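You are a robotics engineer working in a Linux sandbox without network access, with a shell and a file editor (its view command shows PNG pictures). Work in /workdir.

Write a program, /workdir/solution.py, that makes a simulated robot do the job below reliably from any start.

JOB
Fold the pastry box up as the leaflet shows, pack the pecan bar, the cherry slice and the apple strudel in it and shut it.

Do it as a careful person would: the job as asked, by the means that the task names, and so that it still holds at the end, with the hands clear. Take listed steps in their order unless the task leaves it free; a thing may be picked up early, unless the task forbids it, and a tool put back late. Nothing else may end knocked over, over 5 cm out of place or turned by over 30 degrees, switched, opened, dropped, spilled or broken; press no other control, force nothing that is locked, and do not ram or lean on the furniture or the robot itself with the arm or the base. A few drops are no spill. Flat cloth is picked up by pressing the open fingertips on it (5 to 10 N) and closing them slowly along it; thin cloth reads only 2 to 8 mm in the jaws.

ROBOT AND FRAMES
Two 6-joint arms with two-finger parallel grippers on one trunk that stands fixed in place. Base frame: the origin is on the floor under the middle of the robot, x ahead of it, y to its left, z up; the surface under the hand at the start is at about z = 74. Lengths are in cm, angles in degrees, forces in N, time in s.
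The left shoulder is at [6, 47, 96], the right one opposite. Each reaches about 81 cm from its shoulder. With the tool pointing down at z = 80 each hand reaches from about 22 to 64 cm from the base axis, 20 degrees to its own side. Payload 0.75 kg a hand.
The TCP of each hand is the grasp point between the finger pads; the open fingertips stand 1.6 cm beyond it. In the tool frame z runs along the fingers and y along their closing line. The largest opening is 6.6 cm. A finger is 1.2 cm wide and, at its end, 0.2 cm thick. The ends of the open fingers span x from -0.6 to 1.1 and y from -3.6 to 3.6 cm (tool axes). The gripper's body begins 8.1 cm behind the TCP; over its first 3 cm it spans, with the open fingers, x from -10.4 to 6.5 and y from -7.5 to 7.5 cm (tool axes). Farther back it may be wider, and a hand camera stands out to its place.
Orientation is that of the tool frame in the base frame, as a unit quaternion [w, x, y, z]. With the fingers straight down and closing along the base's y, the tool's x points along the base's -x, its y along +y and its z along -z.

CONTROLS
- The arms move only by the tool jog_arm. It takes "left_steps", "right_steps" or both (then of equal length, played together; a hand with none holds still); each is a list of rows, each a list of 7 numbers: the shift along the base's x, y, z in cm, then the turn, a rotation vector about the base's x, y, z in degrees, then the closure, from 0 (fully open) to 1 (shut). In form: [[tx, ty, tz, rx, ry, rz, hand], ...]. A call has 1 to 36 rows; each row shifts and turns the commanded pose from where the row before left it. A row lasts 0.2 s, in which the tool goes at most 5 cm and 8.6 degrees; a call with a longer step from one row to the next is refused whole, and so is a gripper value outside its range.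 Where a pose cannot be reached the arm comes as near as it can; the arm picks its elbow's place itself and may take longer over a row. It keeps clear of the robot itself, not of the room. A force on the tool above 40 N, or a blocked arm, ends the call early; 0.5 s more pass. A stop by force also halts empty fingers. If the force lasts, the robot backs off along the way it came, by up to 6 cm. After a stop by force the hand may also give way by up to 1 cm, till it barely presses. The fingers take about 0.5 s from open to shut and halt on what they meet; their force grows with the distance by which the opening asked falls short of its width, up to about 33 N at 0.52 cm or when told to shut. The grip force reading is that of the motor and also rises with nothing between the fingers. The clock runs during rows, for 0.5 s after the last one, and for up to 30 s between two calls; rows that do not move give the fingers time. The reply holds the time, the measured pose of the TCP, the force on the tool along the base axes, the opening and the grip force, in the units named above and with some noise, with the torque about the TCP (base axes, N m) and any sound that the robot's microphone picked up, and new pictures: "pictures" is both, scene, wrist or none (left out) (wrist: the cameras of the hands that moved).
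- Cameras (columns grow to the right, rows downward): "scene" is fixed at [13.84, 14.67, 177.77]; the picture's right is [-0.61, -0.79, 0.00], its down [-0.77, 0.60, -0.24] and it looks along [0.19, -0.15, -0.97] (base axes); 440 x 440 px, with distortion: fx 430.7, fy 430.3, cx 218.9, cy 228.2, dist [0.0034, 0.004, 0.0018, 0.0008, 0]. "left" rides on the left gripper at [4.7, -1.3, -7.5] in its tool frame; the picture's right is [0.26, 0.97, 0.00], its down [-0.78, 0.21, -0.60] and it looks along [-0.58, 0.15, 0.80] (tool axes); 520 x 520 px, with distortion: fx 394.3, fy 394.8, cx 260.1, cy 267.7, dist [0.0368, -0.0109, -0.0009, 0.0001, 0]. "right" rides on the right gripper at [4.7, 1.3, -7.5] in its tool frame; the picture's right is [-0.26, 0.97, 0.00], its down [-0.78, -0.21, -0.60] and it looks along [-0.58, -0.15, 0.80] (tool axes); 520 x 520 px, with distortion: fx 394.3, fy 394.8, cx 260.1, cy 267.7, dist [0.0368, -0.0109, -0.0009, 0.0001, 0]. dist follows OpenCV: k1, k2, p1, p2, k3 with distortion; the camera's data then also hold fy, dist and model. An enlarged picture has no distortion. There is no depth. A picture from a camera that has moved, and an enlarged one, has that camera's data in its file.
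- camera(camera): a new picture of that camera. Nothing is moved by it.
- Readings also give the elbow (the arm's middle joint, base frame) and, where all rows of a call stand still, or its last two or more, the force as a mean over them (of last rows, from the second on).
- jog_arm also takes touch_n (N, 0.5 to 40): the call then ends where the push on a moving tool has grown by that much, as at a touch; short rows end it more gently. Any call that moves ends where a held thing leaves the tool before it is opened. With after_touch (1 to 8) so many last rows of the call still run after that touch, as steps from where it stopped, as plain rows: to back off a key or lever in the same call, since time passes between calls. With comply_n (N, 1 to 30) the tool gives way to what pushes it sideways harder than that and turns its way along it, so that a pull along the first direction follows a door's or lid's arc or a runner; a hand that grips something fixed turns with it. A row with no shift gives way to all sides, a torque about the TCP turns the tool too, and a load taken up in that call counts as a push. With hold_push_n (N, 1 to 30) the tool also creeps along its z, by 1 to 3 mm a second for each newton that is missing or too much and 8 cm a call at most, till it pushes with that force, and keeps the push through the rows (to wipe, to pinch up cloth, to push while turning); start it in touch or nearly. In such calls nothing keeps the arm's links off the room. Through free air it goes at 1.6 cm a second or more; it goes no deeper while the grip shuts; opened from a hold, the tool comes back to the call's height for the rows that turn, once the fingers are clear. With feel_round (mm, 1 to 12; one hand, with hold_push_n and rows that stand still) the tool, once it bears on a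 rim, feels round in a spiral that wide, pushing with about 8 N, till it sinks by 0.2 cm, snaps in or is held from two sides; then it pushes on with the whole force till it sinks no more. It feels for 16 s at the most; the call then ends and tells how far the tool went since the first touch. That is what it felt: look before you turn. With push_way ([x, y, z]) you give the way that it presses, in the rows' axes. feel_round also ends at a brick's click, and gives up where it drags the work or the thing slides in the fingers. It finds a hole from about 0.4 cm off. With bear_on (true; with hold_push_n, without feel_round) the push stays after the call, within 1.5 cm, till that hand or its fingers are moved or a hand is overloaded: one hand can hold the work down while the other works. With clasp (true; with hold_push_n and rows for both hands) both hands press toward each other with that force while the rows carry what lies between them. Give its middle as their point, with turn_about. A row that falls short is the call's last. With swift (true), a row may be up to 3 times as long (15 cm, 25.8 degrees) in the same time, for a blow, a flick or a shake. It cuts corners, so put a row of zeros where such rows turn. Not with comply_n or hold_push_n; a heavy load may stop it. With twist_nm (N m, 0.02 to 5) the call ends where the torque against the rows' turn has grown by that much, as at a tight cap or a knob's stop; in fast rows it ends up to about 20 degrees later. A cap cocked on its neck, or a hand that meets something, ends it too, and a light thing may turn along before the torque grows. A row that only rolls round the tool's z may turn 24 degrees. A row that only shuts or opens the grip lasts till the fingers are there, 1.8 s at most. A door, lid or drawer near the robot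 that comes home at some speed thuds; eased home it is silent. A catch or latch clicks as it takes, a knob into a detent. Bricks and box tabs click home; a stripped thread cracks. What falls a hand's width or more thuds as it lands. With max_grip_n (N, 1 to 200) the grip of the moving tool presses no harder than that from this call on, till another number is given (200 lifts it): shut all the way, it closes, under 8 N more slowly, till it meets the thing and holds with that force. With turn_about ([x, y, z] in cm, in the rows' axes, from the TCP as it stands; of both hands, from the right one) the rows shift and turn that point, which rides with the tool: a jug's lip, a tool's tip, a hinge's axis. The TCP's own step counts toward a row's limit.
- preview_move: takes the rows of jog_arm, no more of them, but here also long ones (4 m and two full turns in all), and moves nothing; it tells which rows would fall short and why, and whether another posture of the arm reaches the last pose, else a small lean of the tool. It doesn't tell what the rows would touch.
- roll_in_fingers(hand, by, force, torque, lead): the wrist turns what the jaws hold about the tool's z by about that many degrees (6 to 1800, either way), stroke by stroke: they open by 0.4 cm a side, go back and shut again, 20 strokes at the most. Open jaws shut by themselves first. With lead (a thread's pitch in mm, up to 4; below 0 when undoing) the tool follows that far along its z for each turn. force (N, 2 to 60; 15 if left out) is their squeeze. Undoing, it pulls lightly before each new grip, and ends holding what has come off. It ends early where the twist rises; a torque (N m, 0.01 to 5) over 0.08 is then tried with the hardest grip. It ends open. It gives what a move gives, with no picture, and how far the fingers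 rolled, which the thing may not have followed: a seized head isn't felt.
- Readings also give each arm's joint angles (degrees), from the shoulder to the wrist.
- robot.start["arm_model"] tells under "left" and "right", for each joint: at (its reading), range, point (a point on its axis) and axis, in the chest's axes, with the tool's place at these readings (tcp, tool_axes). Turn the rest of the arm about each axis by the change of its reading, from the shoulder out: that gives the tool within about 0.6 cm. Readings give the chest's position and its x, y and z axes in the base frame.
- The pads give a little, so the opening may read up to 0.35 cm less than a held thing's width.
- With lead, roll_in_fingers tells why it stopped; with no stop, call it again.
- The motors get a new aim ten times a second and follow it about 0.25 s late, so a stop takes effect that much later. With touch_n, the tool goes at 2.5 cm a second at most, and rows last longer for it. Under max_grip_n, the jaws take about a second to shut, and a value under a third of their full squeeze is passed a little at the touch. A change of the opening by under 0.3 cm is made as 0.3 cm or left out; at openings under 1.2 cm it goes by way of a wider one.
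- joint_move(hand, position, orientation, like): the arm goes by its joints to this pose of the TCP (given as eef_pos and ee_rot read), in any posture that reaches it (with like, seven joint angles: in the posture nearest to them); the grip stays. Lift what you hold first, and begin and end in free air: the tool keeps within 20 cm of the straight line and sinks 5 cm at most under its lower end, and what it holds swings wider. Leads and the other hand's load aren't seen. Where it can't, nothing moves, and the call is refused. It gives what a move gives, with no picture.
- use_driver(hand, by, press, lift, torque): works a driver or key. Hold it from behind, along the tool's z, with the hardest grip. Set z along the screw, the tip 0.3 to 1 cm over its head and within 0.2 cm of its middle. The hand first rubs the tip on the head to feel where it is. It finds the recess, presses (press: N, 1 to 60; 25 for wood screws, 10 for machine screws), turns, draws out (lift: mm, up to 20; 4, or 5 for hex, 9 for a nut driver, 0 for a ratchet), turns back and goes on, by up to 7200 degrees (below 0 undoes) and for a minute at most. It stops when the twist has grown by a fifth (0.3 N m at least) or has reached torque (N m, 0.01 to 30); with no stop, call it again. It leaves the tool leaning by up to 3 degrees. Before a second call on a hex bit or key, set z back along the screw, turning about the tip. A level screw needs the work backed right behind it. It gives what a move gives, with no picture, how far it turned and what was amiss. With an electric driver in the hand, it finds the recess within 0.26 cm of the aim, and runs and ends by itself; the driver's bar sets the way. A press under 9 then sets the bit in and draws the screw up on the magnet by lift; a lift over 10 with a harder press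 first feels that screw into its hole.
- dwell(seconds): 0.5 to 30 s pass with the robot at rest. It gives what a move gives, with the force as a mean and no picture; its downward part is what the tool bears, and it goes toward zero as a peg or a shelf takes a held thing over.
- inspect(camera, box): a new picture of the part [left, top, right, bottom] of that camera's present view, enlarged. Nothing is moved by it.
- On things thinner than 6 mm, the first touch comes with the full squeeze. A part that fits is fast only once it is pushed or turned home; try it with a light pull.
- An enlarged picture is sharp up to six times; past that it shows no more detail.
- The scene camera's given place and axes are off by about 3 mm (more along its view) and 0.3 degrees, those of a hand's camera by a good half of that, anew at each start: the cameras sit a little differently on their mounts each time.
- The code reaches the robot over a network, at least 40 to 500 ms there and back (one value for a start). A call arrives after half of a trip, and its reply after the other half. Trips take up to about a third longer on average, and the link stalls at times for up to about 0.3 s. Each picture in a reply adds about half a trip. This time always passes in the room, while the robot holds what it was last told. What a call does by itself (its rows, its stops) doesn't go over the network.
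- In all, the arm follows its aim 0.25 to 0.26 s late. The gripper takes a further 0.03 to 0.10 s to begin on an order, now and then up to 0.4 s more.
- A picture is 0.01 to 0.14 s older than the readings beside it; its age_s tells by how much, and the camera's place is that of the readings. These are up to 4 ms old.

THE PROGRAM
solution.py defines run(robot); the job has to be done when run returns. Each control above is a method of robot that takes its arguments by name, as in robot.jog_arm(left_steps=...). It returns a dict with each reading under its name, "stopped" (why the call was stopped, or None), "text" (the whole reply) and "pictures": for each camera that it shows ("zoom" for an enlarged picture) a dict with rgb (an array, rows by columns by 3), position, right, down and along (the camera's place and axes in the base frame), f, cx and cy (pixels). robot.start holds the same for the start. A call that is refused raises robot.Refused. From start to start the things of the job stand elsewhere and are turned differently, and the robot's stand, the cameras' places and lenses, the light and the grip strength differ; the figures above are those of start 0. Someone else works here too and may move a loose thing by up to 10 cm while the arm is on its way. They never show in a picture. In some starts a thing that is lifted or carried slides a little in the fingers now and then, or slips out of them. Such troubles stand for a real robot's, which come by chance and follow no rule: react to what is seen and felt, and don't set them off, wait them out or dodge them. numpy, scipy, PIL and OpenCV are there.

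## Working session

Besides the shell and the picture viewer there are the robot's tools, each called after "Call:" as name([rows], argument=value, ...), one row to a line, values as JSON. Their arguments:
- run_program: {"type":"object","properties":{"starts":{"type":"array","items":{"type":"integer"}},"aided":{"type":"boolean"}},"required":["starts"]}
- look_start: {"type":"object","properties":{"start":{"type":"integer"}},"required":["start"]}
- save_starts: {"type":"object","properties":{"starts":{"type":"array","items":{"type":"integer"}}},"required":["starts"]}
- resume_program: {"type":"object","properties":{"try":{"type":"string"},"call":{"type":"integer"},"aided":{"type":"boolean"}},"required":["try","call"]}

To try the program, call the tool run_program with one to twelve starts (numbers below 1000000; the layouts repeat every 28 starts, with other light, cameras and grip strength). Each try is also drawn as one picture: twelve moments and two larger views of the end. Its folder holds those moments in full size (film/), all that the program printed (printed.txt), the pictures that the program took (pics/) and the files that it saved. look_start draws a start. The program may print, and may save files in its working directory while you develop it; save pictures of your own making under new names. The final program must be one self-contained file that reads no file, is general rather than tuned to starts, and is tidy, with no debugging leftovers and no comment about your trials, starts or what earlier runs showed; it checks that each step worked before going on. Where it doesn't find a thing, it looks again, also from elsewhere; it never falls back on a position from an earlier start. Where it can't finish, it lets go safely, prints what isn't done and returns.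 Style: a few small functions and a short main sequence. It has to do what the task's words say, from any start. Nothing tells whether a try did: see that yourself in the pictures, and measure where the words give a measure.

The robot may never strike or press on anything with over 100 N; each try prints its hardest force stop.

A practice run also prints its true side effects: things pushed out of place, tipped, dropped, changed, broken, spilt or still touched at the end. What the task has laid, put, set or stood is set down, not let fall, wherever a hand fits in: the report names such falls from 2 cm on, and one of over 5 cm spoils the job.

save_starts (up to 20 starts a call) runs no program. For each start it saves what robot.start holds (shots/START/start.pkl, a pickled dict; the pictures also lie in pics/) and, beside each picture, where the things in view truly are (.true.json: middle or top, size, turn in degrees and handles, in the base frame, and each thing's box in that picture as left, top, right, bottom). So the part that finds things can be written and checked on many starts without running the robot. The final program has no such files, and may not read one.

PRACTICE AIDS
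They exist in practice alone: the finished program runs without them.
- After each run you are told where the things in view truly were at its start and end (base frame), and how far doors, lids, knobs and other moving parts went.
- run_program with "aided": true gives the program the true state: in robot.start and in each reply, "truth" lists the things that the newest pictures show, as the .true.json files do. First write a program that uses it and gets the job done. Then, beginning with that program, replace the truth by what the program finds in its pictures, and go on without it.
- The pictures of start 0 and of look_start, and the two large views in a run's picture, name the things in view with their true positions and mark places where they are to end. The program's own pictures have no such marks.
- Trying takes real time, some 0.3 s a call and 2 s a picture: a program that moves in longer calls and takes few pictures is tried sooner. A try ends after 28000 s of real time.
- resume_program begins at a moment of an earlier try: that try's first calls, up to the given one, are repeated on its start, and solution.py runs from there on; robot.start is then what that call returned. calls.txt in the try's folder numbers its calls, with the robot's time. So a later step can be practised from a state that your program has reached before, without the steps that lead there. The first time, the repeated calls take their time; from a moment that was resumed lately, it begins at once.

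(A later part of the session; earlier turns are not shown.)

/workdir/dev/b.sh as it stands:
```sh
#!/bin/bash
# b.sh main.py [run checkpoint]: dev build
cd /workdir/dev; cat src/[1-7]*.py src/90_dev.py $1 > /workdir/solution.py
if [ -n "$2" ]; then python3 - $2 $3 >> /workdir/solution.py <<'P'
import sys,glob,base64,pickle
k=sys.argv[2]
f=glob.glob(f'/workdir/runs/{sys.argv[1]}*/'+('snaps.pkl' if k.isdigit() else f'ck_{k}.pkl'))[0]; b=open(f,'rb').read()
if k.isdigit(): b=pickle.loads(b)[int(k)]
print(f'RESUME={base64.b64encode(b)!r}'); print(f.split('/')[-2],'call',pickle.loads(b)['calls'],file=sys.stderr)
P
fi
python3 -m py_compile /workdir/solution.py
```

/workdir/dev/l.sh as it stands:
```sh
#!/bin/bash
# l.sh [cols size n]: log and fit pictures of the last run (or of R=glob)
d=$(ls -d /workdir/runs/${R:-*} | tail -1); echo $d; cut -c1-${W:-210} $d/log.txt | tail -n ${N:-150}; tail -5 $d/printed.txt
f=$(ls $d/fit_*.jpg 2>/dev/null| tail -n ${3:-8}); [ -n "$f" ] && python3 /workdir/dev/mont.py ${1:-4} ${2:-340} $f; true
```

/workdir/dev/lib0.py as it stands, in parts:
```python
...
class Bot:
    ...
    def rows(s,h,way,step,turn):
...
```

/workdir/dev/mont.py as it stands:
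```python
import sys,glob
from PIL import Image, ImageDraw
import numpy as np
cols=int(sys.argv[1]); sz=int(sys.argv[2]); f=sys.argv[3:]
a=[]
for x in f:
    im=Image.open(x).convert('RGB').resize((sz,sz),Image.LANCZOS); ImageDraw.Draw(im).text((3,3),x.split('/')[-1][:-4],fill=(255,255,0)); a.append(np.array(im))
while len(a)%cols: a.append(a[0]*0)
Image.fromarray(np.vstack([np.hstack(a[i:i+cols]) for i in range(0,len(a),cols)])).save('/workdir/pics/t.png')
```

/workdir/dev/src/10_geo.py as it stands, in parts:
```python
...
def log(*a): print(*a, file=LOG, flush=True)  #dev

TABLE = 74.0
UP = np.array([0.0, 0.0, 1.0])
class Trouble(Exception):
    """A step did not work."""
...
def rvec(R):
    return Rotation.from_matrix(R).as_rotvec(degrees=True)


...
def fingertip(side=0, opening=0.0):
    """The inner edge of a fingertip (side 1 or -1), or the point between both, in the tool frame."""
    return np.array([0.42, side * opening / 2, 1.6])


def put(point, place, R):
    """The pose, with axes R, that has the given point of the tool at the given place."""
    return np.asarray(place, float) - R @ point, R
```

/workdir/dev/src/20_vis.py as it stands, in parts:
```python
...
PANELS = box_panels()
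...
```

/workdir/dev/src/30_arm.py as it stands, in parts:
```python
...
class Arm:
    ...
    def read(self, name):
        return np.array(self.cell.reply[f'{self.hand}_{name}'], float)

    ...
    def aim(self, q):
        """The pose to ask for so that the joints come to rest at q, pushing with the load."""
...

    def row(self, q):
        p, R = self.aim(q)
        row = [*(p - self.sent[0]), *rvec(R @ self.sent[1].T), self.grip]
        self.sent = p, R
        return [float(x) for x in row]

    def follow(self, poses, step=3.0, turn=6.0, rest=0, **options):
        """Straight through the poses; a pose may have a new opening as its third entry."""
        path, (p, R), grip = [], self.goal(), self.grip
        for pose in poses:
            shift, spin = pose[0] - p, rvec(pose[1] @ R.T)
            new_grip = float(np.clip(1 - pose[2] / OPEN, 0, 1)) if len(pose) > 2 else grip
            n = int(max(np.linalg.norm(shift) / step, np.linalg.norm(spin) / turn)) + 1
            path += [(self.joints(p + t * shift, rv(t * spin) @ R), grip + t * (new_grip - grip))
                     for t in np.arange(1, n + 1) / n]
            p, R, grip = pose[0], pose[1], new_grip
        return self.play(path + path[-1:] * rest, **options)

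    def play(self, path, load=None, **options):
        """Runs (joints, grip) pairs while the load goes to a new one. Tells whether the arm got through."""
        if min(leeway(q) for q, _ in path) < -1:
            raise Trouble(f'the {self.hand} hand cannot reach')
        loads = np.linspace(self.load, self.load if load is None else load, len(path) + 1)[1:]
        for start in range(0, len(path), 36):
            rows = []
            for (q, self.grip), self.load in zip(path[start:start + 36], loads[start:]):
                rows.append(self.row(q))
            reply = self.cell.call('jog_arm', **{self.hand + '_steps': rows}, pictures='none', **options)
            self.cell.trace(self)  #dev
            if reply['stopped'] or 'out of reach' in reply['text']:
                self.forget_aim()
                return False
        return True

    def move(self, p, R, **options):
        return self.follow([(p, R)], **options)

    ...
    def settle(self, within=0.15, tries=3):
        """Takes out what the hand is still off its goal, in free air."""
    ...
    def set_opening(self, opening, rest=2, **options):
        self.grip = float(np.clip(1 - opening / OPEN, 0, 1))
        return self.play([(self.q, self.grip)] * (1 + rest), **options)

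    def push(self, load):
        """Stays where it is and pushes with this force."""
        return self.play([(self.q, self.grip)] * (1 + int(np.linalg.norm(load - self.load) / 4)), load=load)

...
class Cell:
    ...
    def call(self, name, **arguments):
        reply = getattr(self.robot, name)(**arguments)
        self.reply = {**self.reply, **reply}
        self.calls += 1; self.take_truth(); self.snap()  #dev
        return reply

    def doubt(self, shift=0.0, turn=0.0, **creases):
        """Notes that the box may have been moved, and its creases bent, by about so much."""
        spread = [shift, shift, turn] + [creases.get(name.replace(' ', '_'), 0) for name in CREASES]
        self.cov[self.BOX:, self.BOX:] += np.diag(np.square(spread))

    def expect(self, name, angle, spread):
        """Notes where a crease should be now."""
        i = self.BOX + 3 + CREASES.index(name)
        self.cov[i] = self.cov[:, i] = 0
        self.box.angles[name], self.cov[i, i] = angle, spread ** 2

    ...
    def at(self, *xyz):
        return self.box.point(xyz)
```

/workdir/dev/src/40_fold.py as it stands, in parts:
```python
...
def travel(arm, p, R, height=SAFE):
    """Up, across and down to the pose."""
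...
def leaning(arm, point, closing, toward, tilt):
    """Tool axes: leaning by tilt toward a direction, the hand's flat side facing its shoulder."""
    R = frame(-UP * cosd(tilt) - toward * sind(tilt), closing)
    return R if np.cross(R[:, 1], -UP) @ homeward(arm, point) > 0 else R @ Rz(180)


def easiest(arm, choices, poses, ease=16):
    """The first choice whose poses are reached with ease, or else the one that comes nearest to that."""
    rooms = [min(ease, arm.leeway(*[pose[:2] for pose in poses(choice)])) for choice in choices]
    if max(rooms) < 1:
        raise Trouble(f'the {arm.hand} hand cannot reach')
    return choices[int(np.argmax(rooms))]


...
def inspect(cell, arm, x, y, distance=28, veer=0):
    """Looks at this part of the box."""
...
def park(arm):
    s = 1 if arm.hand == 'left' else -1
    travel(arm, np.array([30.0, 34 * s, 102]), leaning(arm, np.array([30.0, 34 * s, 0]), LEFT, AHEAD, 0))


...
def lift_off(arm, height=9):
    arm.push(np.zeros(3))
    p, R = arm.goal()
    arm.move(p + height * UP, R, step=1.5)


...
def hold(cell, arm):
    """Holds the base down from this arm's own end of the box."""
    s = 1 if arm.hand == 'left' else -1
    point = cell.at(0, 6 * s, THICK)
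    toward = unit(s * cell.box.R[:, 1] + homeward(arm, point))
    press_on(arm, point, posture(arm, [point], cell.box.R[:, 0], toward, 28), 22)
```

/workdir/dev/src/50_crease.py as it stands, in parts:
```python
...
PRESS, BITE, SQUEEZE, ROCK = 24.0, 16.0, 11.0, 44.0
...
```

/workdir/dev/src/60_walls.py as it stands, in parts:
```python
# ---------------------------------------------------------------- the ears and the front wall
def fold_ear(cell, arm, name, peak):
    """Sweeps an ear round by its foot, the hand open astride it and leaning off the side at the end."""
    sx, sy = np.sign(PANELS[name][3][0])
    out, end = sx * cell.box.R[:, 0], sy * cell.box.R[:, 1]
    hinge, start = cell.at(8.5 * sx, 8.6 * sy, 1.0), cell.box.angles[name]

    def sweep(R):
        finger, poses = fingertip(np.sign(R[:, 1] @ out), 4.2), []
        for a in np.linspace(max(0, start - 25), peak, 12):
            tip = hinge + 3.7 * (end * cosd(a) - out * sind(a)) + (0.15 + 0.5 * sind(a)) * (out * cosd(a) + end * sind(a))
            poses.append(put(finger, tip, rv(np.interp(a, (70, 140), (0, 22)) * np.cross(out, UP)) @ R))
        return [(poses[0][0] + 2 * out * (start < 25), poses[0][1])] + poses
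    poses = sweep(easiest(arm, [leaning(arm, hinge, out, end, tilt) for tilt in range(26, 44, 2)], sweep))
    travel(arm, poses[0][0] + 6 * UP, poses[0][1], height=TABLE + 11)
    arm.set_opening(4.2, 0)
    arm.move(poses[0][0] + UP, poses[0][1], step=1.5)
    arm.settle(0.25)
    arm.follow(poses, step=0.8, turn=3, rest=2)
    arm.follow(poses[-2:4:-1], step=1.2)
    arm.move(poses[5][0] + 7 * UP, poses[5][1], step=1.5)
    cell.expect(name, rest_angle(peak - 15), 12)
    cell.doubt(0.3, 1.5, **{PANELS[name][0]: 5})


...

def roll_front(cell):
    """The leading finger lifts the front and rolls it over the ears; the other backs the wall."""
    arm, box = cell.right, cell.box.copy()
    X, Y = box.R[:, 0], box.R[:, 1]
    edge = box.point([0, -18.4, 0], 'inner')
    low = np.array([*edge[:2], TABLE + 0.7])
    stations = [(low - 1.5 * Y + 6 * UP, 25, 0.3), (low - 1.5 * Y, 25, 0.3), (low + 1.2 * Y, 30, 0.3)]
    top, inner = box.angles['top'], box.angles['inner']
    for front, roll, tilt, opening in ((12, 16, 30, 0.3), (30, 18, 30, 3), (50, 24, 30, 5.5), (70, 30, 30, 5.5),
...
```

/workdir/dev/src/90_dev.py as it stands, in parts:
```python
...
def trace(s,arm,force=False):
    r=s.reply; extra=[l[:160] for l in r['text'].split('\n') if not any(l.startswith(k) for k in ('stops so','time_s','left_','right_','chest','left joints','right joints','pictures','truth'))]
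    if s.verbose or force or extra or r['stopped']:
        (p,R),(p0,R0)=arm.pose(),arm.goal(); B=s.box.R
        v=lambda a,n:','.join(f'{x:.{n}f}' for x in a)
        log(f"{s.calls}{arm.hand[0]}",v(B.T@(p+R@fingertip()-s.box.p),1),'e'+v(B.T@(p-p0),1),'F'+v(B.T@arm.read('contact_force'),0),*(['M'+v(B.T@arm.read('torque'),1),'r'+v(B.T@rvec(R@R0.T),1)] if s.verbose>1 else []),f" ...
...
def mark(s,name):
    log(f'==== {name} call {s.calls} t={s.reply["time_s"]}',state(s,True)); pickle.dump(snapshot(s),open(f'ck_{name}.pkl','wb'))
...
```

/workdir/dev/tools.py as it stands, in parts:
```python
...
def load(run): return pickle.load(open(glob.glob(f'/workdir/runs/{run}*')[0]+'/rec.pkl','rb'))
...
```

View /workdir/runs/047_start15/film.png

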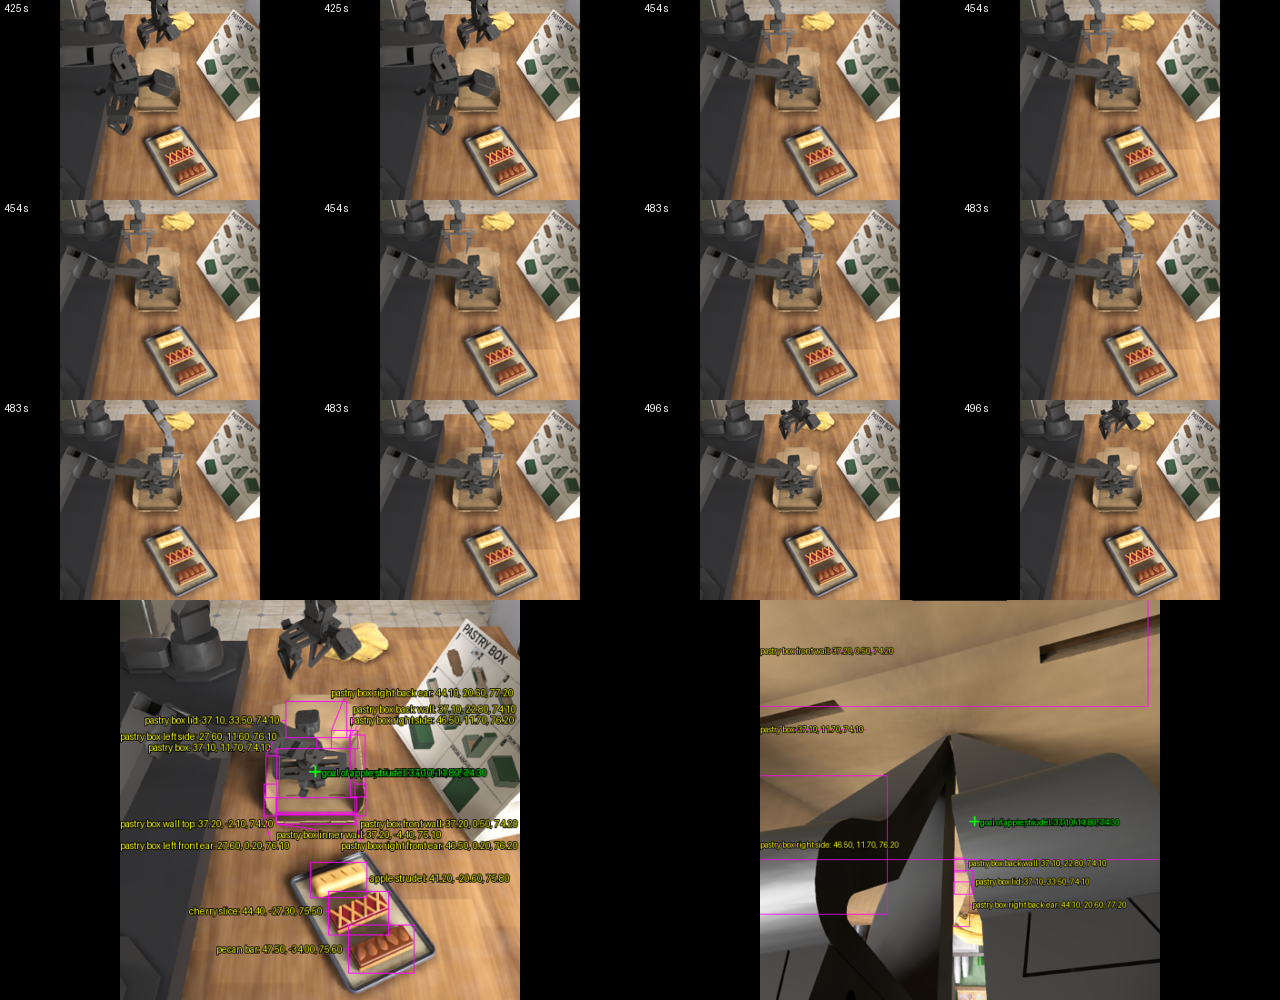

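```bash
cd /workdir; cat runs/047*/log.txt | cut -c1-220; ls runs/047*/film
```

```text
254r 0.3,-5.8,0.7 e0.3,0.2,0.4 F-1,-3,29 w0.13/1  inner=25.8 left=74.9 right=75.8 @37.1,11.6,0 
255l -8.4,12.3,9.7 e0.1,0.0,0.3 F7,-2,-3 w6.59/0   
256l -8.6,12.4,7.2 e-0.1,0.1,0.2 F2,0,2 w6.59/0   
257l -8.7,12.5,7.0 e-0.2,0.2,-0.0 F2,-0,-0 w4.22/0   
258l -8.7,12.4,2.2 e-0.1,0.0,0.2 F0,-0,3 w4.22/0   
259l -4.5,5.6,1.2 e0.3,0.3,0.2 F7,-3,-8 w4.22/0  left=54.8 LBE=157.4 
259l -4.5,5.6,1.2 e0.3,0.3,0.2 F7,-3,-8 w4.22/0   
260l -3.5,11.1,1.2 e0.0,0.1,0.2 F6,-2,-5 w4.22/0  left=60.5 LBE=82.3 
261l -3.4,11.1,8.2 e0.1,0.0,0.2 F0,0,-5 w4.22/0   
262l -3.5,11.1,9.7 e0.1,0.1,0.3 F0,-0,-6 w4.22/0   
263l 8.6,12.4,9.6 e0.0,0.1,0.3 F-6,2,0 w4.22/0   
264l 8.7,12.4,7.3 e0.1,0.1,0.3 F1,-0,3 w4.22/0   
265l 8.7,12.5,7.2 e0.1,0.1,0.2 F2,1,3 w4.22/0   
266l 8.6,12.4,2.3 e0.1,0.1,0.3 F1,-0,4 w4.22/0   
267l 8.6,12.3,1.9 e0.0,0.0,-0.1 F-6,2,2 w4.22/0   
268l 4.7,5.3,0.9 e-0.1,0.0,-0.1 F-7,4,3 w4.22/0  right=66.3 RBE=156.3 
268l 4.7,5.3,0.9 e-0.1,0.0,-0.1 F-7,4,3 w4.22/0   
269l 3.5,11.1,1.0 e-0.1,0.0,-0.0 F-2,1,-3 w4.22/0  RBE=81.9 
270l 3.6,11.0,7.9 e0.0,-0.0,-0.1 F1,0,-6 w4.22/0   
271l 3.6,10.9,12.3 e0.0,-0.1,-0.1 F0,-0,-6 w4.22/0   
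272l -3.1,11.4,19.3 e-0.0,-0.2,-0.3 F-6,6,-1 w4.22/0   
273l -3.0,11.4,19.3 e-0.0,-0.1,-0.2 F-7,4,-2 w6.59/0   
274   look19 q=0.48 151 [141, 150, 151, 151] step [ 0.  -0.1  0.2  0.1  0.3  0.1] err [0.5 0.5 0.8] inner=25±4(26) left=74±1(60) right=70±1(66) RBE=84±1(82)
==== back ears call 274 t=495.7 inner=25.8 left=60.5 LBE=82.3 right=66.3 RBE=81.8 @37.1,11.7,0
==== end call 274 t 495.7 inner=25.8 left=60.5 LBE=82.3 right=66.3 RBE=81.8 @37.1,11.7,0
00_425s.png
01_425s.png
02_454s.png
03_454s.png
04_454s.png
05_454s.png
06_483s.png
07_483s.png
08_483s.png
09_483s.png
10_496s.png
11_496s.png
```

```bash
cd /workdir/dev; python3 - <<'P'
import re
s=open('src/30_arm.py').read()
old=s[s.index("    def row(self, q):"):s.index("    def follow(")]
new='''    def rows(self, q):
        p, R = self.aim(q)
        shift, spin = p - self.sent[0], rvec(R @ self.sent[1].T)
        n = int(max(np.linalg.norm(shift) / 4.9, np.linalg.norm(spin) / 8.5)) + 1
        self.sent = p, R
        return [[float(x) for x in (*shift / n, *spin / n, self.grip)]] * n

'''
s=s.replace(old,new)
old=s[s.index("        for start in range(0, len(path), 36):"):s.index("            self.cell.trace(self)")]
new='''        rows = []
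        for (q, self.grip), self.load in zip(path, loads):
            rows += self.rows(q)
        for start in range(0, len(rows), 36):
            reply = self.cell.call('jog_arm', **{self.hand + '_steps': rows[start:start + 36]}, pictures='none', **options)
'''
s=s.replace(old,new)
s=s.replace('''        reply = getattr(self.robot, name)(**arguments)
''','''        try:
            reply = getattr(self.robot, name)(**arguments)
        except self.robot.Refused as refusal:
            raise Trouble(f'{name} was refused: {refusal}')
''')
open('src/30_arm.py','w').write(s)
s=open('src/60_walls.py').read()
old=s[s.index("def fold_ear("):s.index("def roll_front")]
new='''def fold_ear(cell, arm, name):
    """One finger sweeps the ear half way in; the other then pinches it flat against the side.

    Tells whether both layers of card were felt between the fingers."""
    sx, sy = np.sign(PANELS[name][3][0])
    out, end = sx * cell.box.R[:, 0], sy * cell.box.R[:, 1]
    corner = cell.at(8.4 * sx, 8.6 * sy, 0)

    def poses(R, stations):
        return [(*put(fingertip(), corner + (inner + outer) / 2 * out + beyond * end + z * UP, R), outer - inner)
                for inner, outer, beyond, z in stations]
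    sweep = [(x - 5.6, x, y, 1.2) for x, y in ((3, 3.7), (0.3, 3.7), (-1.4, 3.7), (-2.6, 2.9), (-3.4, 1.6), (-3.6, 0))]
    change = [(-8.6, -3, 4.2, 1.6), (-3.2, 2.4, 5.2, 2)]
    pinch = [(-3.2, 2.4, -1.2, 2), (-3.0, 1.1, -2.8, 2), (-0.6, 0.6, -2.8, 2)]
    choices = [leaning(arm, corner, out, end, tilt) for tilt in range(26, 44, 2)]
    R = easiest(arm, choices, lambda R: poses(R, sweep + change + pinch))
    p = poses(R, sweep)[0][0]
    travel(arm, p + 6 * UP, R, height=TABLE + 11)
    arm.set_opening(5.6, 0, max_grip_n=SQUEEZE)
    arm.move(p + UP, R, step=1.5)
    arm.settle(0.25)
    arm.follow(poses(R, sweep), step=0.8, rest=1)
    arm.follow(poses(R, change), step=1.5)
    for pose in poses(R, pinch):  #dev
        arm.follow([pose], step=0.25 if pose[2] < 5 else 0.8)  #dev
    arm.set_opening(0, 4)
    felt = arm.read('opening')
    log('felt', felt)  #dev
    arm.follow(poses(R, [(-3, 1.4, -2.8, 2)]), step=0.25, rest=1)
    arm.follow(poses(R, [(-3.2, 2.4, 3, 2), (-3.2, 2.4, 4, 8)]), step=1.2)
    cell.expect(name, 88, 12)
    cell.doubt(0.3, 1.5, **{PANELS[name][0]: 5})


def fold_ears(cell, arm, holder, end):
    if not holder.load.any():
        hold(cell, holder)
        inspect(cell, arm, 0, 9 if end == 'back' else -9)
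    for side in ('left', 'right'):
        fold_ear(cell, arm, f'{side} {end} ear')
    inspect(cell, arm, 0, 9 if end == 'back' else -9)


'''
s=s.replace(old,new)
open('src/60_walls.py','w').write(s)
P
cat > m1.py <<'P'
def main(cell):
    L,Rr=cell.left,cell.right
    cell.verbose=1
    Rr.push(-22*UP)
    fold_ears(cell,L,Rr,'back'); cell.mark('back ears')
P
./b.sh m1.py 046 253; ls /workdir/runs/046*
```

```text
calls.txt
film
film.png
fit_0254.jpg
fit_0272.jpg
fit_0274.jpg
fit_0276.jpg
fit_0278.jpg
log.txt
pics
printed.txt
replies.pkl
snaps.pkl
solution.py046_start15 call 253
```

Call:
resume_program(try="046_start15", call=253, aided=true)

```text
start 15: the program ran to its end; ended at 514 s after 31 calls; force stops 0; side effects: bake box is still touched; picture: runs/049_start15/film.png
truly, at the start (base frame, cm): pastry box middle [40.1, 19.1, 74.1], turned 15.0 degrees; pecan bar middle [47.5, -34.0, 75.6], turned 115.0 degrees; pastry box inside top [40.1, 19.3, 74.3], turned 15.0 degrees; cherry slice middle [44.4, -27.3, 75.5], turned 115.0 degrees; apple strudel middle [41.2, -20.6, 75.8], turned 113.0 degrees; pastry box front wall middle [42.9, 8.3, 74.1], turned to -0.0 degrees (shut 90.0, open 0.0); pastry box left side middle [29.8, 16.4, 74.1], turned to 0.0 degrees (shut 90.0, open 0.0); pastry box wall top middle [43.6, 5.8, 74.1], turned to -0.0 degrees (shut 90.0, open 0.0); pastry box left front ear middle [32.7, 5.4, 74.1], turned to -0.0 degrees (shut 90.0, open 0.0); pastry box inner wall middle [44.2, 3.3, 74.1], turned to -0.0 degrees (shut 90.0, open 0.0); pastry box right side middle [50.4, 21.8, 74.1], turned to 0.0 degrees (shut 90.0, open 0.0); pastry box back wall middle [37.3, 29.9, 74.1], turned to -0.0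 degrees (shut 90.0, open 0.0); pastry box right front ear middle [53.3, 10.7, 74.1], turned to -0.0 degrees (shut 90.0, open 0.0); pastry box left back ear middle [27.0, 27.2, 74.1], turned to 0.0 degrees (shut 90.0, open 0.0); pastry box right back ear middle [47.6, 32.5, 74.1], turned to 0.0 degrees (shut 90.0, open 0.0); pastry box lid middle [34.6, 40.2, 74.1], turned to 0.0 degrees (shut 90.0, open 0.0)
truly, at the end (base frame, cm): pastry box middle [37.7, 11.6, 74.1], turned -3.0 degrees; pecan bar middle [47.5, -34.0, 75.6], turned 115.0 degrees; pastry box inside top [37.7, 11.8, 74.3], turned -3.0 degrees; cherry slice middle [44.4, -27.3, 75.5], turned 115.0 degrees; apple strudel middle [41.2, -20.6, 75.8], turned 113.0 degrees; pastry box front wall middle [37.0, 0.5, 74.2], turned to 0.1 degrees (shut 90.0, open 0.0); pastry box wall top middle [36.9, -2.1, 74.2], turned to 0.3 degrees (shut 90.0, open 0.0); pastry box inner wall middle [36.7, -4.4, 75.1], turned to 25.8 degrees (shut 90.0, open 0.0); pastry box right front ear middle [46.0, -0.3, 76.3], turned to -1.2 degrees (shut 90.0, open 0.0); pastry box left front ear middle [27.9, 0.8, 76.3], turned to -1.0 degrees (shut 90.0, open 0.0); pastry box right side middle [46.6, 11.1, 76.4], turned to 76.2 degrees (shut 90.0, open 0.0); pastry box left side middle [28.7, 12.2, 76.3], turned to 73.6 degrees (shut 90.0, open 0.0); pastry box left back ear middle [31.6, 20.4, 77.0], turned to 93.8 degrees (shut 90.0, open 0.0); pastry box back wall middle [38.4, 22.8, 74.1], turned to 0.0 degrees (shut 90.0, open 0.0); pastry box right back ear middle [45.2, 21.3, 76.8], turned to 53.6 degrees (shut 90.0, open 0.0); pastry box lid middle [39.0, 33.4, 74.1], turned to -0.0 degrees (shut 90.0, open 0.0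)
truly, parts that move: pastry box front wall turns from 90 (shut) to 0 (open) degrees: -0 at the start, -0 to 0.1 on the way, 0.1 at the end; pastry box left side turns from 90 (shut) to 0 (open) degrees: 0 at the start, 0 to 82.5 on the way, 73.6 at the end; pastry box wall top turns from 90 (shut) to 0 (open) degrees: -0 at the start, -0 to 0.3 on the way, 0.3 at the end; pastry box left front ear turns from 90 (shut) to 0 (open) degrees: -0 at the start, -1.1 to -0 on the way, -1 at the end; pastry box inner wall turns from 90 (shut) to 0 (open) degrees: -0 at the start, -0 to 25.8 on the way, 25.8 at the end; pastry box right side turns from 90 (shut) to 0 (open) degrees: 0 at the start, 0 to 82 on the way, 76.2 at the end; pastry box back wall turns from 90 (shut) to 0 (open) degrees: -0 at the start, -0 to -0 on the way, 0 at the end; pastry box right front ear turns from 90 (shut) to 0 (open) degrees: -0 at the start, -1.2 to -0 on the way, -1.2 at the end
```

```bash
cd /workdir/dev; ./l.sh 2 500 2
```

```text
/workdir/runs/049_start15
254r 0.3,-5.8,0.7 e0.3,0.2,0.4 F-1,-3,29 w0.13/1  inner=25.8 left=74.9 right=75.8 @37.1,11.6,0 
255l -8.5,12.3,9.7 e0.1,0.0,0.3 F7,-2,-3 w6.59/0   
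256l -8.7,12.5,7.4 e-0.1,0.1,0.2 F2,0,3 w6.59/0   
257l -8.8,12.5,7.2 e-0.2,0.2,0.0 F2,-1,2 w5.73/0   
258l -8.7,12.4,2.4 e-0.1,0.1,0.2 F1,0,3 w5.73/0   
259l -1.9,8.7,1.3 e0.1,0.1,0.1 F-4,4,3 w5.73/0  left=74.5 
260l -8.0,13.8,2.2 e0.0,0.0,0.2 F6,-3,-6 w5.73/0   
261l -7.8,7.6,2.2 e0.2,0.2,0.2 F-5,4,3 w5.73/0  left=71.6 
262l -7.3,6.0,2.1 e0.1,0.2,0.1 F-5,5,4 w3.97/0  left=73.6 
263l -8.3,5.9,2.2 e0.1,0.1,0.2 F4,-3,0 w1.76/1  left=75.8 
264l -8.2,5.9,2.3 e0.2,0.1,0.3 F6,-5,-9 w0.77/17  left=82.5 
felt 0.77
265l -7.5,5.9,2.2 e0.1,0.1,0.2 F-5,3,2 w4.42/0  left=74.6 
266l -8.0,12.7,8.2 e0.0,0.1,0.2 F-1,-1,-5 w5.60/0  left=73.6 
267l -7.9,12.7,9.6 e0.0,0.1,0.2 F0,-1,-6 w5.60/0   
268l 8.6,12.4,9.6 e0.0,0.1,0.2 F-7,2,1 w5.60/0   
269l 8.7,12.4,7.5 e0.1,0.1,0.3 F1,-1,4 w5.60/0   
270l 8.7,12.4,7.4 e0.1,0.1,0.2 F2,-0,4 w5.60/0   
271l 8.7,12.5,2.4 e0.1,0.2,0.2 F2,-1,3 w5.60/0   
272l 8.7,12.4,2.3 e0.1,0.1,0.1 F-6,3,2 w5.60/0   
273l 2.1,8.9,1.1 e0.1,0.3,-0.1 F-5,3,3 w5.60/0  right=74.1 RBE=97.8 
274l 7.9,13.7,1.9 e-0.1,-0.1,-0.1 F-6,1,2 w5.60/0  right=73.5 RBE=49.1 
275l 8.0,8.0,1.8 e-0.0,0.6,-0.2 F-9,8,4 w5.47/28  right=80.5 RBE=90.1 @38.0,11.5,-5 
276l 8.3,7.6,1.8 e0.9,1.8,-0.2 F-8,11,5 w5.50/10  RBE=93.3 
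277l 8.9,7.2,1.8 e0.5,1.4,-0.2 F-10,10,4 w5.50/10  RBE=94.8 @38.5,11.3,-8 
278l 8.9,7.2,1.8 e0.5,1.4,-0.2 F-9,8,2 w5.50/10   
felt 5.5
279l 8.8,7.3,1.8 e1.2,1.5,-0.2 F13,-1,-8 w5.47/10  right=82.0 
280l 7.8,12.6,7.9 e-0.2,-0.0,-0.1 F2,-1,-5 w5.54/0  right=76.2 RBE=53.6 @37.7,11.6,-3 
281l 7.9,12.5,12.3 e-0.1,-0.1,-0.1 F1,-1,-5 w5.54/0   
282l -3.2,11.4,19.3 e-0.2,-0.2,-0.2 F-0,-1,-4 w5.54/0   
283l -3.2,11.4,19.3 e-0.2,-0.1,-0.2 F4,-2,-4 w6.59/0   
284   look19 q=0.56 167 [41, 167, 159, 161] step [ 0.1 -0.1 -3.4  1.3  0.3  0. ] err [0.4 0.4 0.2] inner=25±4(26) RBE=56±1(54)
==== back ears call 284 t=513.8 inner=25.8 left=73.6 LBE=93.8 right=76.2 RBE=53.6 @37.7,11.6,-3
==== end call 284 t 513.8 inner=25.8 left=73.6 LBE=93.8 right=76.2 RBE=53.6 @37.7,11.6,-3
```

```bash
cd /workdir/dev; python3 - <<'P'
s=open('src/60_walls.py').read()
old=s[s.index("    sweep = [(x - 5.6"):s.index("    choices = [leaning(arm, corner")]
new='''    sweep = [(x - 5.6, x, y, 1.2) for x, y in ((3, 3.7), (0.3, 3.7), (-1.4, 3.7), (-2.6, 2.9), (-3.4, 1.4), (-3.5, -0.6))]
    change = [(-8.8, -3.2, 4.2, 1.6), (-1.7, 3.9, 5.4, 2)]
    pinch = [(-1.7, 3.4, 2.6, 2), (-2.7, 2.4, 0.6, 2), (-2.7, 2.4, -1.2, 2), (-2.4, 1.1, -2.8, 2), (-0.6, 0.6, -2.8, 2)]
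'''
s=s.replace(old,new)
old=s[s.index("    for pose in poses(R, pinch):  #dev"):s.index("    arm.set_opening(0, 4)")]
s=s.replace(old,'''    arm.follow(poses(R, pinch[:3]), step=0.8)
    arm.follow(poses(R, pinch[3:]), step=0.25)
''')
open('src/60_walls.py','w').write(s)
P
cat > m1.py <<'P'
def main(cell):
    L,Rr=cell.left,cell.right
    cell.verbose=1
    Rr.push(-22*UP)
    fold_ears(cell,L,Rr,'back'); cell.mark('back ears')
    lift_off(Rr); park(Rr)
    fold_ears(cell,Rr,L,'front'); cell.mark('front ears')
P
./b.sh m1.py 046 253
```

```text
046_start15 call 253
```

Call:
resume_program(try="046_start15", call=253, aided=true)

```text
start 15: the program ran to its end; ended at 615 s after 70 calls; force stops 0; side effects: bake box is still touched; picture: runs/050_start15/film.png
truly, at the start (base frame, cm): pastry box middle [40.1, 19.1, 74.1], turned 15.0 degrees; pecan bar middle [47.5, -34.0, 75.6], turned 115.0 degrees; pastry box inside top [40.1, 19.3, 74.3], turned 15.0 degrees; cherry slice middle [44.4, -27.3, 75.5], turned 115.0 degrees; apple strudel middle [41.2, -20.6, 75.8], turned 113.0 degrees; pastry box front wall middle [42.9, 8.3, 74.1], turned to -0.0 degrees (shut 90.0, open 0.0); pastry box left side middle [29.8, 16.4, 74.1], turned to 0.0 degrees (shut 90.0, open 0.0); pastry box wall top middle [43.6, 5.8, 74.1], turned to -0.0 degrees (shut 90.0, open 0.0); pastry box left front ear middle [32.7, 5.4, 74.1], turned to -0.0 degrees (shut 90.0, open 0.0); pastry box inner wall middle [44.2, 3.3, 74.1], turned to -0.0 degrees (shut 90.0, open 0.0); pastry box right side middle [50.4, 21.8, 74.1], turned to 0.0 degrees (shut 90.0, open 0.0); pastry box back wall middle [37.3, 29.9, 74.1], turned to -0.0 degrees (shut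 90.0, open 0.0); pastry box right front ear middle [53.3, 10.7, 74.1], turned to -0.0 degrees (shut 90.0, open 0.0); pastry box left back ear middle [27.0, 27.2, 74.1], turned to 0.0 degrees (shut 90.0, open 0.0); pastry box right back ear middle [47.6, 32.5, 74.1], turned to 0.0 degrees (shut 90.0, open 0.0); pastry box lid middle [34.6, 40.2, 74.1], turned to 0.0 degrees (shut 90.0, open 0.0)
truly, at the end (base frame, cm): pastry box middle [37.3, 11.3, 74.1], turned 0.0 degrees; pecan bar middle [47.5, -34.0, 75.6], turned 115.0 degrees; pastry box inside top [37.3, 11.4, 74.3], turned 0.0 degrees; cherry slice middle [44.4, -27.3, 75.5], turned 115.0 degrees; apple strudel middle [41.2, -20.6, 75.8], turned 113.0 degrees; pastry box back wall middle [37.4, 22.5, 74.2], turned to 0.0 degrees (shut 90.0, open 0.0); pastry box left back ear middle [30.7, 19.7, 77.0], turned to 93.9 degrees (shut 90.0, open 0.0); pastry box right back ear middle [43.9, 19.6, 77.0], turned to 93.7 degrees (shut 90.0, open 0.0); pastry box left side middle [28.2, 11.3, 76.3], turned to 73.3 degrees (shut 90.0, open 0.0); pastry box right side middle [46.3, 11.2, 76.3], turned to 75.5 degrees (shut 90.0, open 0.0); pastry box lid middle [37.4, 33.1, 74.2], turned to -0.0 degrees (shut 90.0, open 0.0); pastry box left front ear middle [30.9, 2.9, 77.1], turned to 93.9 degrees (shut 90.0, open 0.0); pastry box right front ear middle [43.4, 2.9, 77.0], turned to 94.0 degrees (shut 90.0, open 0.0); pastry box front wall middle [37.2, 0.1, 74.2], turned to -0.0 degrees (shut 90.0, open 0.0); pastry box left lid wing middle [27.8, 33.5, 74.2], turned to 0.0 degrees (shut 90.0, open 0.0); pastry box right lid wing middle [47.1, 33.3, 74.2], turned to 0.2 degrees (shut 90.0, open 0.0)
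truly, parts that move: pastry box front wall turns from 90 (shut) to 0 (open) degrees: -0 at the start, -0 to 0.1 on the way, -0 at the end; pastry box left side turns from 90 (shut) to 0 (open) degrees: 0 at the start, 0 to 86.4 on the way, 73.3 at the end; pastry box wall top turns from 90 (shut) to 0 (open) degrees: -0 at the start, -0 to 0.3 on the way, 0.3 at the end; pastry box left front ear turns from 90 (shut) to 0 (open) degrees: -0 at the start, -1.1 to 172 on the way, 93.9 at the end; pastry box inner wall turns from 90 (shut) to 0 (open) degrees: -0 at the start, -0 to 25.8 on the way, 25.8 at the end; pastry box right side turns from 90 (shut) to 0 (open) degrees: 0 at the start, 0 to 86.8 on the way, 75.5 at the end; pastry box back wall turns from 90 (shut) to 0 (open) degrees: -0 at the start, -0.1 to -0 on the way, 0 at the end; pastry box right front ear turns from 90 (shut) to 0 (open) degrees: -0 at the start, -1.2 to 172 on the way, 94 at the end
```

```bash
cd /workdir/dev; ./l.sh 3 420 3
```

```text
/workdir/runs/050_start15
254r 0.3,-5.8,0.7 e0.3,0.2,0.4 F-1,-3,29 w0.13/1  inner=25.8 left=74.9 right=75.8 @37.1,11.6,0 
255l -8.5,12.3,9.7 e0.1,0.0,0.3 F7,-2,-3 w6.59/0   
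256l -8.7,12.5,7.4 e-0.1,0.1,0.2 F2,0,3 w6.59/0   
257l -8.8,12.5,7.2 e-0.2,0.1,0.0 F2,-1,2 w5.73/0   
258l -8.7,12.4,2.3 e-0.1,0.1,0.1 F1,0,3 w5.73/0   
259l -1.9,8.2,1.3 e0.2,0.2,0.1 F-2,2,1 w5.73/0  left=74.5 
260l -9.4,14.1,2.2 e0.1,0.1,0.2 F6,-2,-6 w5.73/0   
261l -8.0,7.6,2.1 e0.2,0.2,0.1 F-4,4,3 w5.12/0  left=73.5 
262l -8.3,5.9,2.2 e0.1,0.1,0.2 F3,-3,0 w1.63/1  left=76.6 
263l -8.2,5.9,2.3 e0.2,0.1,0.3 F6,-4,-3 w0.70/24  left=84.9 
felt 0.7
264l -7.6,5.8,2.1 e0.0,0.0,0.1 F-4,3,3 w4.42/0  left=75.4 
265l -7.9,12.7,8.2 e0.1,0.1,0.2 F0,-1,-7 w5.63/0  left=73.6 
266l -7.9,12.6,9.6 e0.1,-0.0,0.2 F-1,-1,-5 w5.63/0   
267l 8.5,12.4,9.6 e-0.1,0.1,0.3 F-7,2,0 w5.63/0   
268l 8.6,12.4,7.5 e-0.0,0.1,0.3 F0,-1,3 w5.63/0   
269l 8.6,12.4,7.4 e-0.0,0.1,0.2 F-0,-0,3 w5.63/0   
270l 8.6,12.3,2.3 e-0.0,0.0,0.1 F0,-0,3 w5.63/0   
271l 2.2,8.2,1.3 e0.1,0.2,0.1 F-7,4,4 w5.63/0  right=75.4 RBE=111.1 
272l 9.5,14.0,2.2 e-0.0,0.0,0.2 F-7,2,3 w5.63/0  RBE=56.0 
273l 8.4,7.5,2.2 e0.1,0.1,0.2 F-7,4,3 w5.06/0  right=74.3 RBE=122.0 
274l 8.5,5.9,2.3 e0.1,0.1,0.3 F-5,3,3 w1.95/1  right=78.9 RBE=158.5 
275l 8.6,5.9,2.3 e0.2,0.1,0.3 F-1,2,5 w0.70/18  right=86.8 RBE=172.0 
felt 0.7
276l 7.6,5.9,2.1 e0.0,0.1,0.1 F9,-4,-5 w4.35/0  right=76.2 RBE=136.0 
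277l 7.9,12.6,8.0 e-0.1,-0.0,0.1 F-0,-1,-6 w5.66/0  right=75.4 RBE=93.7 
278l 8.0,12.6,12.4 e0.0,0.0,0.1 F1,-2,-6 w5.66/0   
279l -3.0,11.6,19.5 e0.0,0.1,-0.0 F1,-1,-5 w5.66/0   
280l -3.0,11.6,19.6 e0.0,0.1,0.0 F2,-1,-3 w6.56/0   
281   look19 q=0.63 210 [190, 210, 210, 190] step [-0.   0.  -0.1  0.1  0.2  0. ] err [0.4 0.4 0.5] inner=25±4(26)
==== back ears call 281 t=511.9 inner=25.8 left=73.6 LBE=93.9 right=75.4 RBE=93.7 @37.1,11.7,0
282r 0.3,-5.8,0.7 e0.3,0.3,0.4 F-1,-1,4 w0.13/0   
283r -0.1,-6.1,9.0 e-0.0,0.0,-0.3 F1,1,-4 w0.13/0   
284r -0.2,-6.1,12.2 e-0.1,0.0,-0.2 F1,2,-4 w0.13/0   
285r -8.4,-45.9,26.5 e-0.1,0.1,0.1 F6,2,1 w0.13/0   
286l 0.1,6.0,12.9 e0.0,0.0,0.5 F6,-4,-0 w6.56/0   
287l -0.0,6.1,8.5 e-0.0,0.1,0.2 F1,-1,3 w6.56/0   
288l -0.0,6.2,8.3 e-0.0,0.2,-0.0 F2,-1,0 w0.19/0   
289l 0.0,6.2,1.4 e-0.0,0.2,0.1 F-3,3,4 w0.19/0   
290l 0.0,6.0,1.2 e0.0,0.0,-0.1 F-4,2,3 w0.19/0   
291l 0.3,5.9,0.7 e0.3,-0.1,0.4 F-5,4,12 w0.22/0   
292l 0.3,5.8,0.7 e0.3,-0.1,0.4 F-8,4,27 w0.16/0   
293r -3.6,-14.6,18.6 e-0.0,-0.1,-0.1 F-7,-12,-3 w0.13/0   
294r -3.5,-14.5,18.7 e0.1,0.0,0.0 F-8,-13,-2 w6.59/0   
295   look20 q=0.62 266 [266, 248, 248, 248] step [-0.1 -0.2 -0.   0.  -0.2  0. ] err [0.4 0.5 0.5] inner=30±1(26)
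296r -8.4,-12.4,9.3 e0.2,-0.1,-0.1 F5,9,-3 w6.59/0   
297r -8.4,-12.3,7.3 e0.2,-0.0,0.1 F0,1,4 w6.59/0   
298r -8.6,-12.4,7.0 e0.0,-0.0,-0.2 F-2,-3,2 w5.47/0   
299r -8.5,-12.3,2.3 e0.1,0.0,0.1 F1,0,2 w5.47/0   
300r -1.8,-8.1,1.3 e0.3,-0.1,0.1 F-5,-10,2 w5.47/0  left=74.4 LFE=110.7 
301r -9.4,-14.1,1.8 e0.1,-0.1,-0.2 F4,8,-5 w5.47/0  left=71.8 LFE=55.5 
302r -7.8,-7.5,2.1 e0.4,-0.1,0.1 F-4,-8,2 w5.18/0  LFE=119.5 
303r -8.2,-5.9,1.8 e0.2,-0.1,-0.2 F6,10,-0 w1.89/0  left=76.8 LFE=160.9 
304r -8.1,-5.9,1.9 e0.3,-0.1,-0.1 F4,6,-2 w0.67/24  left=86.4 LFE=172.0 
felt 0.67
305r -7.6,-5.7,2.1 e0.0,0.1,0.1 F-5,-8,4 w4.42/0  left=73.7 LFE=139.5 
306r -8.1,-12.6,7.8 e-0.1,0.0,-0.2 F4,8,-6 w5.63/0  left=73.3 LFE=93.9 
307r -8.0,-12.6,9.3 e0.0,0.0,-0.1 F-0,0,-6 w5.63/0   
308r 8.7,-12.3,9.8 e0.1,-0.0,0.2 F-7,-6,2 w5.63/0   
309r 8.7,-12.4,7.4 e0.1,-0.1,0.2 F1,2,4 w5.63/0   
310r 8.7,-12.4,7.4 e0.1,-0.1,0.2 F-1,-1,3 w5.63/0   
311r 8.9,-12.3,2.4 e0.3,-0.0,0.2 F-6,-7,4 w5.63/0   
312r 8.8,-12.4,2.1 e0.2,-0.1,-0.1 F2,1,2 w5.63/0   
313r 2.3,-7.9,1.3 e0.2,0.1,0.1 F-5,-7,4 w5.63/0  RFE=116.0 
314r 9.7,-14.0,2.1 e0.1,0.0,0.1 F-8,-5,3 w5.63/0  right=71.6 RFE=58.4 
315r 8.5,-7.4,2.2 e0.2,-0.0,0.2 F-9,-8,4 w5.06/0  RFE=124.2 
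316r 8.7,-5.6,2.2 e0.2,0.1,0.2 F-6,-6,2 w1.73/0  right=79.0 RFE=162.5 
317r 8.6,-5.7,2.2 e0.2,0.1,0.2 F-3,-4,4 w0.70/23  right=85.8 RFE=172.0 
felt 0.7
318r 7.7,-6.0,1.5 e0.1,-0.2,-0.5 F11,10,-7 w4.38/0  right=75.8 RFE=136.8 
319r 8.0,-12.5,7.7 e-0.0,0.1,-0.4 F8,7,-5 w5.70/0  right=75.5 RFE=94.0 
320r 8.0,-12.5,12.3 e-0.0,0.1,-0.3 F1,1,-5 w5.70/0   
321r -3.8,-14.5,18.5 e-0.2,0.1,-0.1 F-7,-13,-2 w5.70/0   
322r -3.8,-14.4,18.5 e-0.2,0.1,-0.1 F2,1,2 w6.59/0   
323   look21 q=0.61 272 [272, 247, 244, 243] step [-0.   0.  -0.4  0.  -0.1  0. ] err [0.4 0.5 0.1] inner=30±1(26) LFE=92±1(94)
==== front ears call 323 t=614.3 inner=25.8 left=73.3 LFE=93.9 LBE=93.9 right=75.5 RFE=94.0 RBE=93.7 @37.3,11.3,0
==== end call 323 t 614.3 inner=25.8 left=73.3 LFE=93.9 LBE=93.9 right=75.5 RFE=94.0 RBE=93.7 @37.3,11.3,0
```

```bash
cd /workdir/dev; cat > m1.py <<'P'
def main(cell):
    L,Rr=cell.left,cell.right
    cell.verbose=1
    roll_front(cell); cell.mark('rolled')
P
./b.sh m1.py 050 'front ears'
```

```text
Traceback (most recent call last):
  File "<stdin>", line 3, in <module>
IndexError: list index out of range
```

Call:
resume_program(try="050_start15", call=323, aided=true)

```text
start 15: the program ran to its end; ended at 629 s after 5 calls; force stops 0; side effects: bake box is still touched; picture: runs/051_start15/film.png
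truly, at the start (base frame, cm): pastry box middle [40.1, 19.1, 74.1], turned 15.0 degrees; pecan bar middle [47.5, -34.0, 75.6], turned 115.0 degrees; pastry box inside top [40.1, 19.3, 74.3], turned 15.0 degrees; cherry slice middle [44.4, -27.3, 75.5], turned 115.0 degrees; apple strudel middle [41.2, -20.6, 75.8], turned 113.0 degrees; pastry box front wall middle [42.9, 8.3, 74.1], turned to -0.0 degrees (shut 90.0, open 0.0); pastry box left side middle [29.8, 16.4, 74.1], turned to 0.0 degrees (shut 90.0, open 0.0); pastry box wall top middle [43.6, 5.8, 74.1], turned to -0.0 degrees (shut 90.0, open 0.0); pastry box left front ear middle [32.7, 5.4, 74.1], turned to -0.0 degrees (shut 90.0, open 0.0); pastry box inner wall middle [44.2, 3.3, 74.1], turned to -0.0 degrees (shut 90.0, open 0.0); pastry box right side middle [50.4, 21.8, 74.1], turned to 0.0 degrees (shut 90.0, open 0.0); pastry box back wall middle [37.3, 29.9, 74.1], turned to -0.0 degrees (shut 90.0, open 0.0); pastry box right front ear middle [53.3, 10.7, 74.1], turned to -0.0 degrees (shut 90.0, open 0.0); pastry box left back ear middle [27.0, 27.2, 74.1], turned to 0.0 degrees (shut 90.0, open 0.0); pastry box right back ear middle [47.6, 32.5, 74.1], turned to 0.0 degrees (shut 90.0, open 0.0); pastry box lid middle [34.6, 40.2, 74.1], turned to 0.0 degrees (shut 90.0, open 0.0)
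truly, at the end (base frame, cm): pastry box middle [37.3, 11.3, 74.1], turned 0.0 degrees; pecan bar middle [47.5, -34.0, 75.6], turned 115.0 degrees; pastry box inside top [37.3, 11.4, 74.3], turned 0.0 degrees; cherry slice middle [44.4, -27.3, 75.5], turned 115.0 degrees; apple strudel middle [41.2, -20.6, 75.8], turned 113.0 degrees; pastry box back wall middle [37.4, 22.4, 74.2], turned to 0.0 degrees (shut 90.0, open 0.0); pastry box left back ear middle [30.8, 19.7, 77.0], turned to 93.9 degrees (shut 90.0, open 0.0); pastry box right back ear middle [43.9, 19.6, 77.0], turned to 93.7 degrees (shut 90.0, open 0.0); pastry box inner wall middle [37.2, -4.8, 75.1], turned to 25.8 degrees (shut 90.0, open 0.0); pastry box left side middle [28.3, 11.3, 76.3], turned to 73.3 degrees (shut 90.0, open 0.0); pastry box right side middle [46.3, 11.2, 76.3], turned to 75.5 degrees (shut 90.0, open 0.0); pastry box wall top middle [37.2, -2.5, 74.2], turned to 0.3 degrees (shut 90.0, open 0.0); pastry box front wall middle [37.2, 0.1, 74.1], turned to -0.0 degrees (shut 90.0, open 0.0); pastry box right front ear middle [43.4, 2.9, 77.0], turned to 94.0 degrees (shut 90.0, open 0.0); pastry box lid middle [37.5, 33.1, 74.2], turned to -0.0 degrees (shut 90.0, open 0.0); pastry box left front ear middle [30.9, 2.9, 77.1], turned to 93.9 degrees (shut 90.0, open 0.0)
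truly, parts that move: pastry box front wall turns from 90 (shut) to 0 (open) degrees: -0 at the start, -0 to 0.1 on the way, -0 at the end; pastry box left side turns from 90 (shut) to 0 (open) degrees: 0 at the start, 0 to 86.4 on the way, 73.3 at the end; pastry box wall top turns from 90 (shut) to 0 (open) degrees: -0 at the start, -0 to 0.3 on the way, 0.3 at the end; pastry box left front ear turns from 90 (shut) to 0 (open) degrees: -0 at the start, -1.1 to 172 on the way, 93.9 at the end; pastry box inner wall turns from 90 (shut) to 0 (open) degrees: -0 at the start, -0 to 25.8 on the way, 25.8 at the end; pastry box right side turns from 90 (shut) to 0 (open) degrees: 0 at the start, 0 to 86.8 on the way, 75.5 at the end; pastry box back wall turns from 90 (shut) to 0 (open) degrees: -0 at the start, -0.1 to -0 on the way, 0 at the end; pastry box right front ear turns from 90 (shut) to 0 (open) degrees: -0 at the start, -1.2 to 172 on the way, 94 at the end
```

```bash
cd /workdir/dev; ./l.sh 3 420 6
```

```text
/workdir/runs/051_start15
aside 45
2r -0.9,-19.2,11.5 e-1.1,1.2,1.8 F2,9,-5 w6.59/0  inner=25.8 left=73.3 LFE=93.9 right=75.5 RFE=94.0 RBE=93.7 @37.3,11.3,0 
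3r -0.0,-20.1,9.8 e-0.0,-0.1,0.1 F4,6,-5 w6.59/0   
4r -0.0,-20.2,6.7 e0.0,-0.2,0.1 F0,-1,5 w6.59/0   
5r 0.1,-20.2,6.7 e0.1,-0.2,0.0 F0,-1,3 w0.35/0   
Traceback (most recent call last):
  File "solution.py", line 1089, in run
    try: main(cell)
         ~~~~^^^^^^
  File "solution.py", line 1096, in main
    roll_front(cell); cell.mark('rolled')
    ~~~~~~~~~~^^^^^^
  File "solution.py", line 1017, in roll_front
    arm.follow(poses[1:2], step=1)
    ~~~~~~~~~~^^^^^^^^^^^^^^^^^^^^
  File "solution.py", line 514, in follow
    return self.play(path + path[-1:] * rest, **options)
           ~~~~~~~~~^^^^^^^^^^^^^^^^^^^^^^^^^^^^^^^^^^^^
  File "solution.py", line 519, in play
    raise Trouble(f'the {self.hand} hand cannot reach')
<run_path>.Trouble: the right hand cannot reach

==== end call 5 t 629.1 inner=25.8 left=73.3 LFE=93.9 right=75.5 RFE=94.0 RBE=93.7 @37.3,11.3,0
```

View /workdir/pics/t.png

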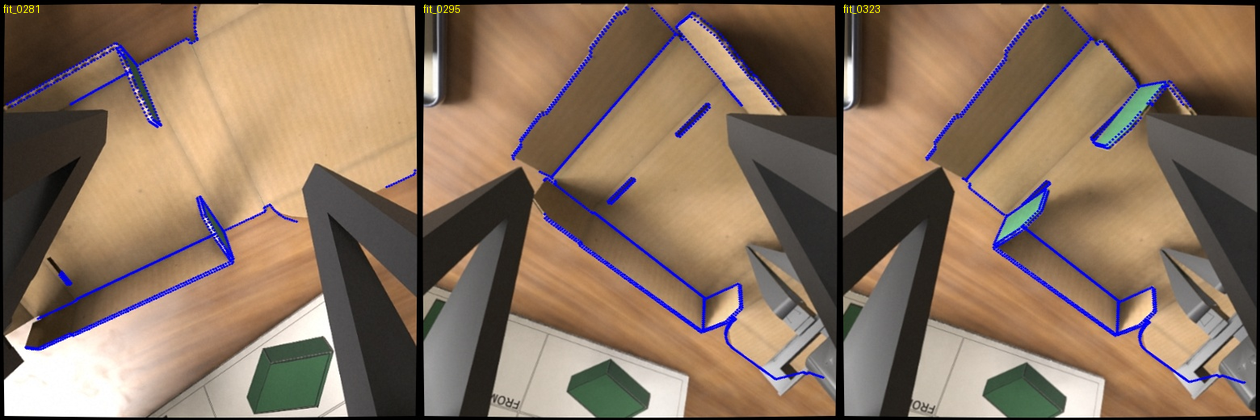

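```bash
cd /workdir/dev; sed -i 's/python3 - \$2 \$3/python3 - "$2" "$3"/' b.sh; ./b.sh m1.py 050 'front ears'
```

```text
050_start15 call 323
```

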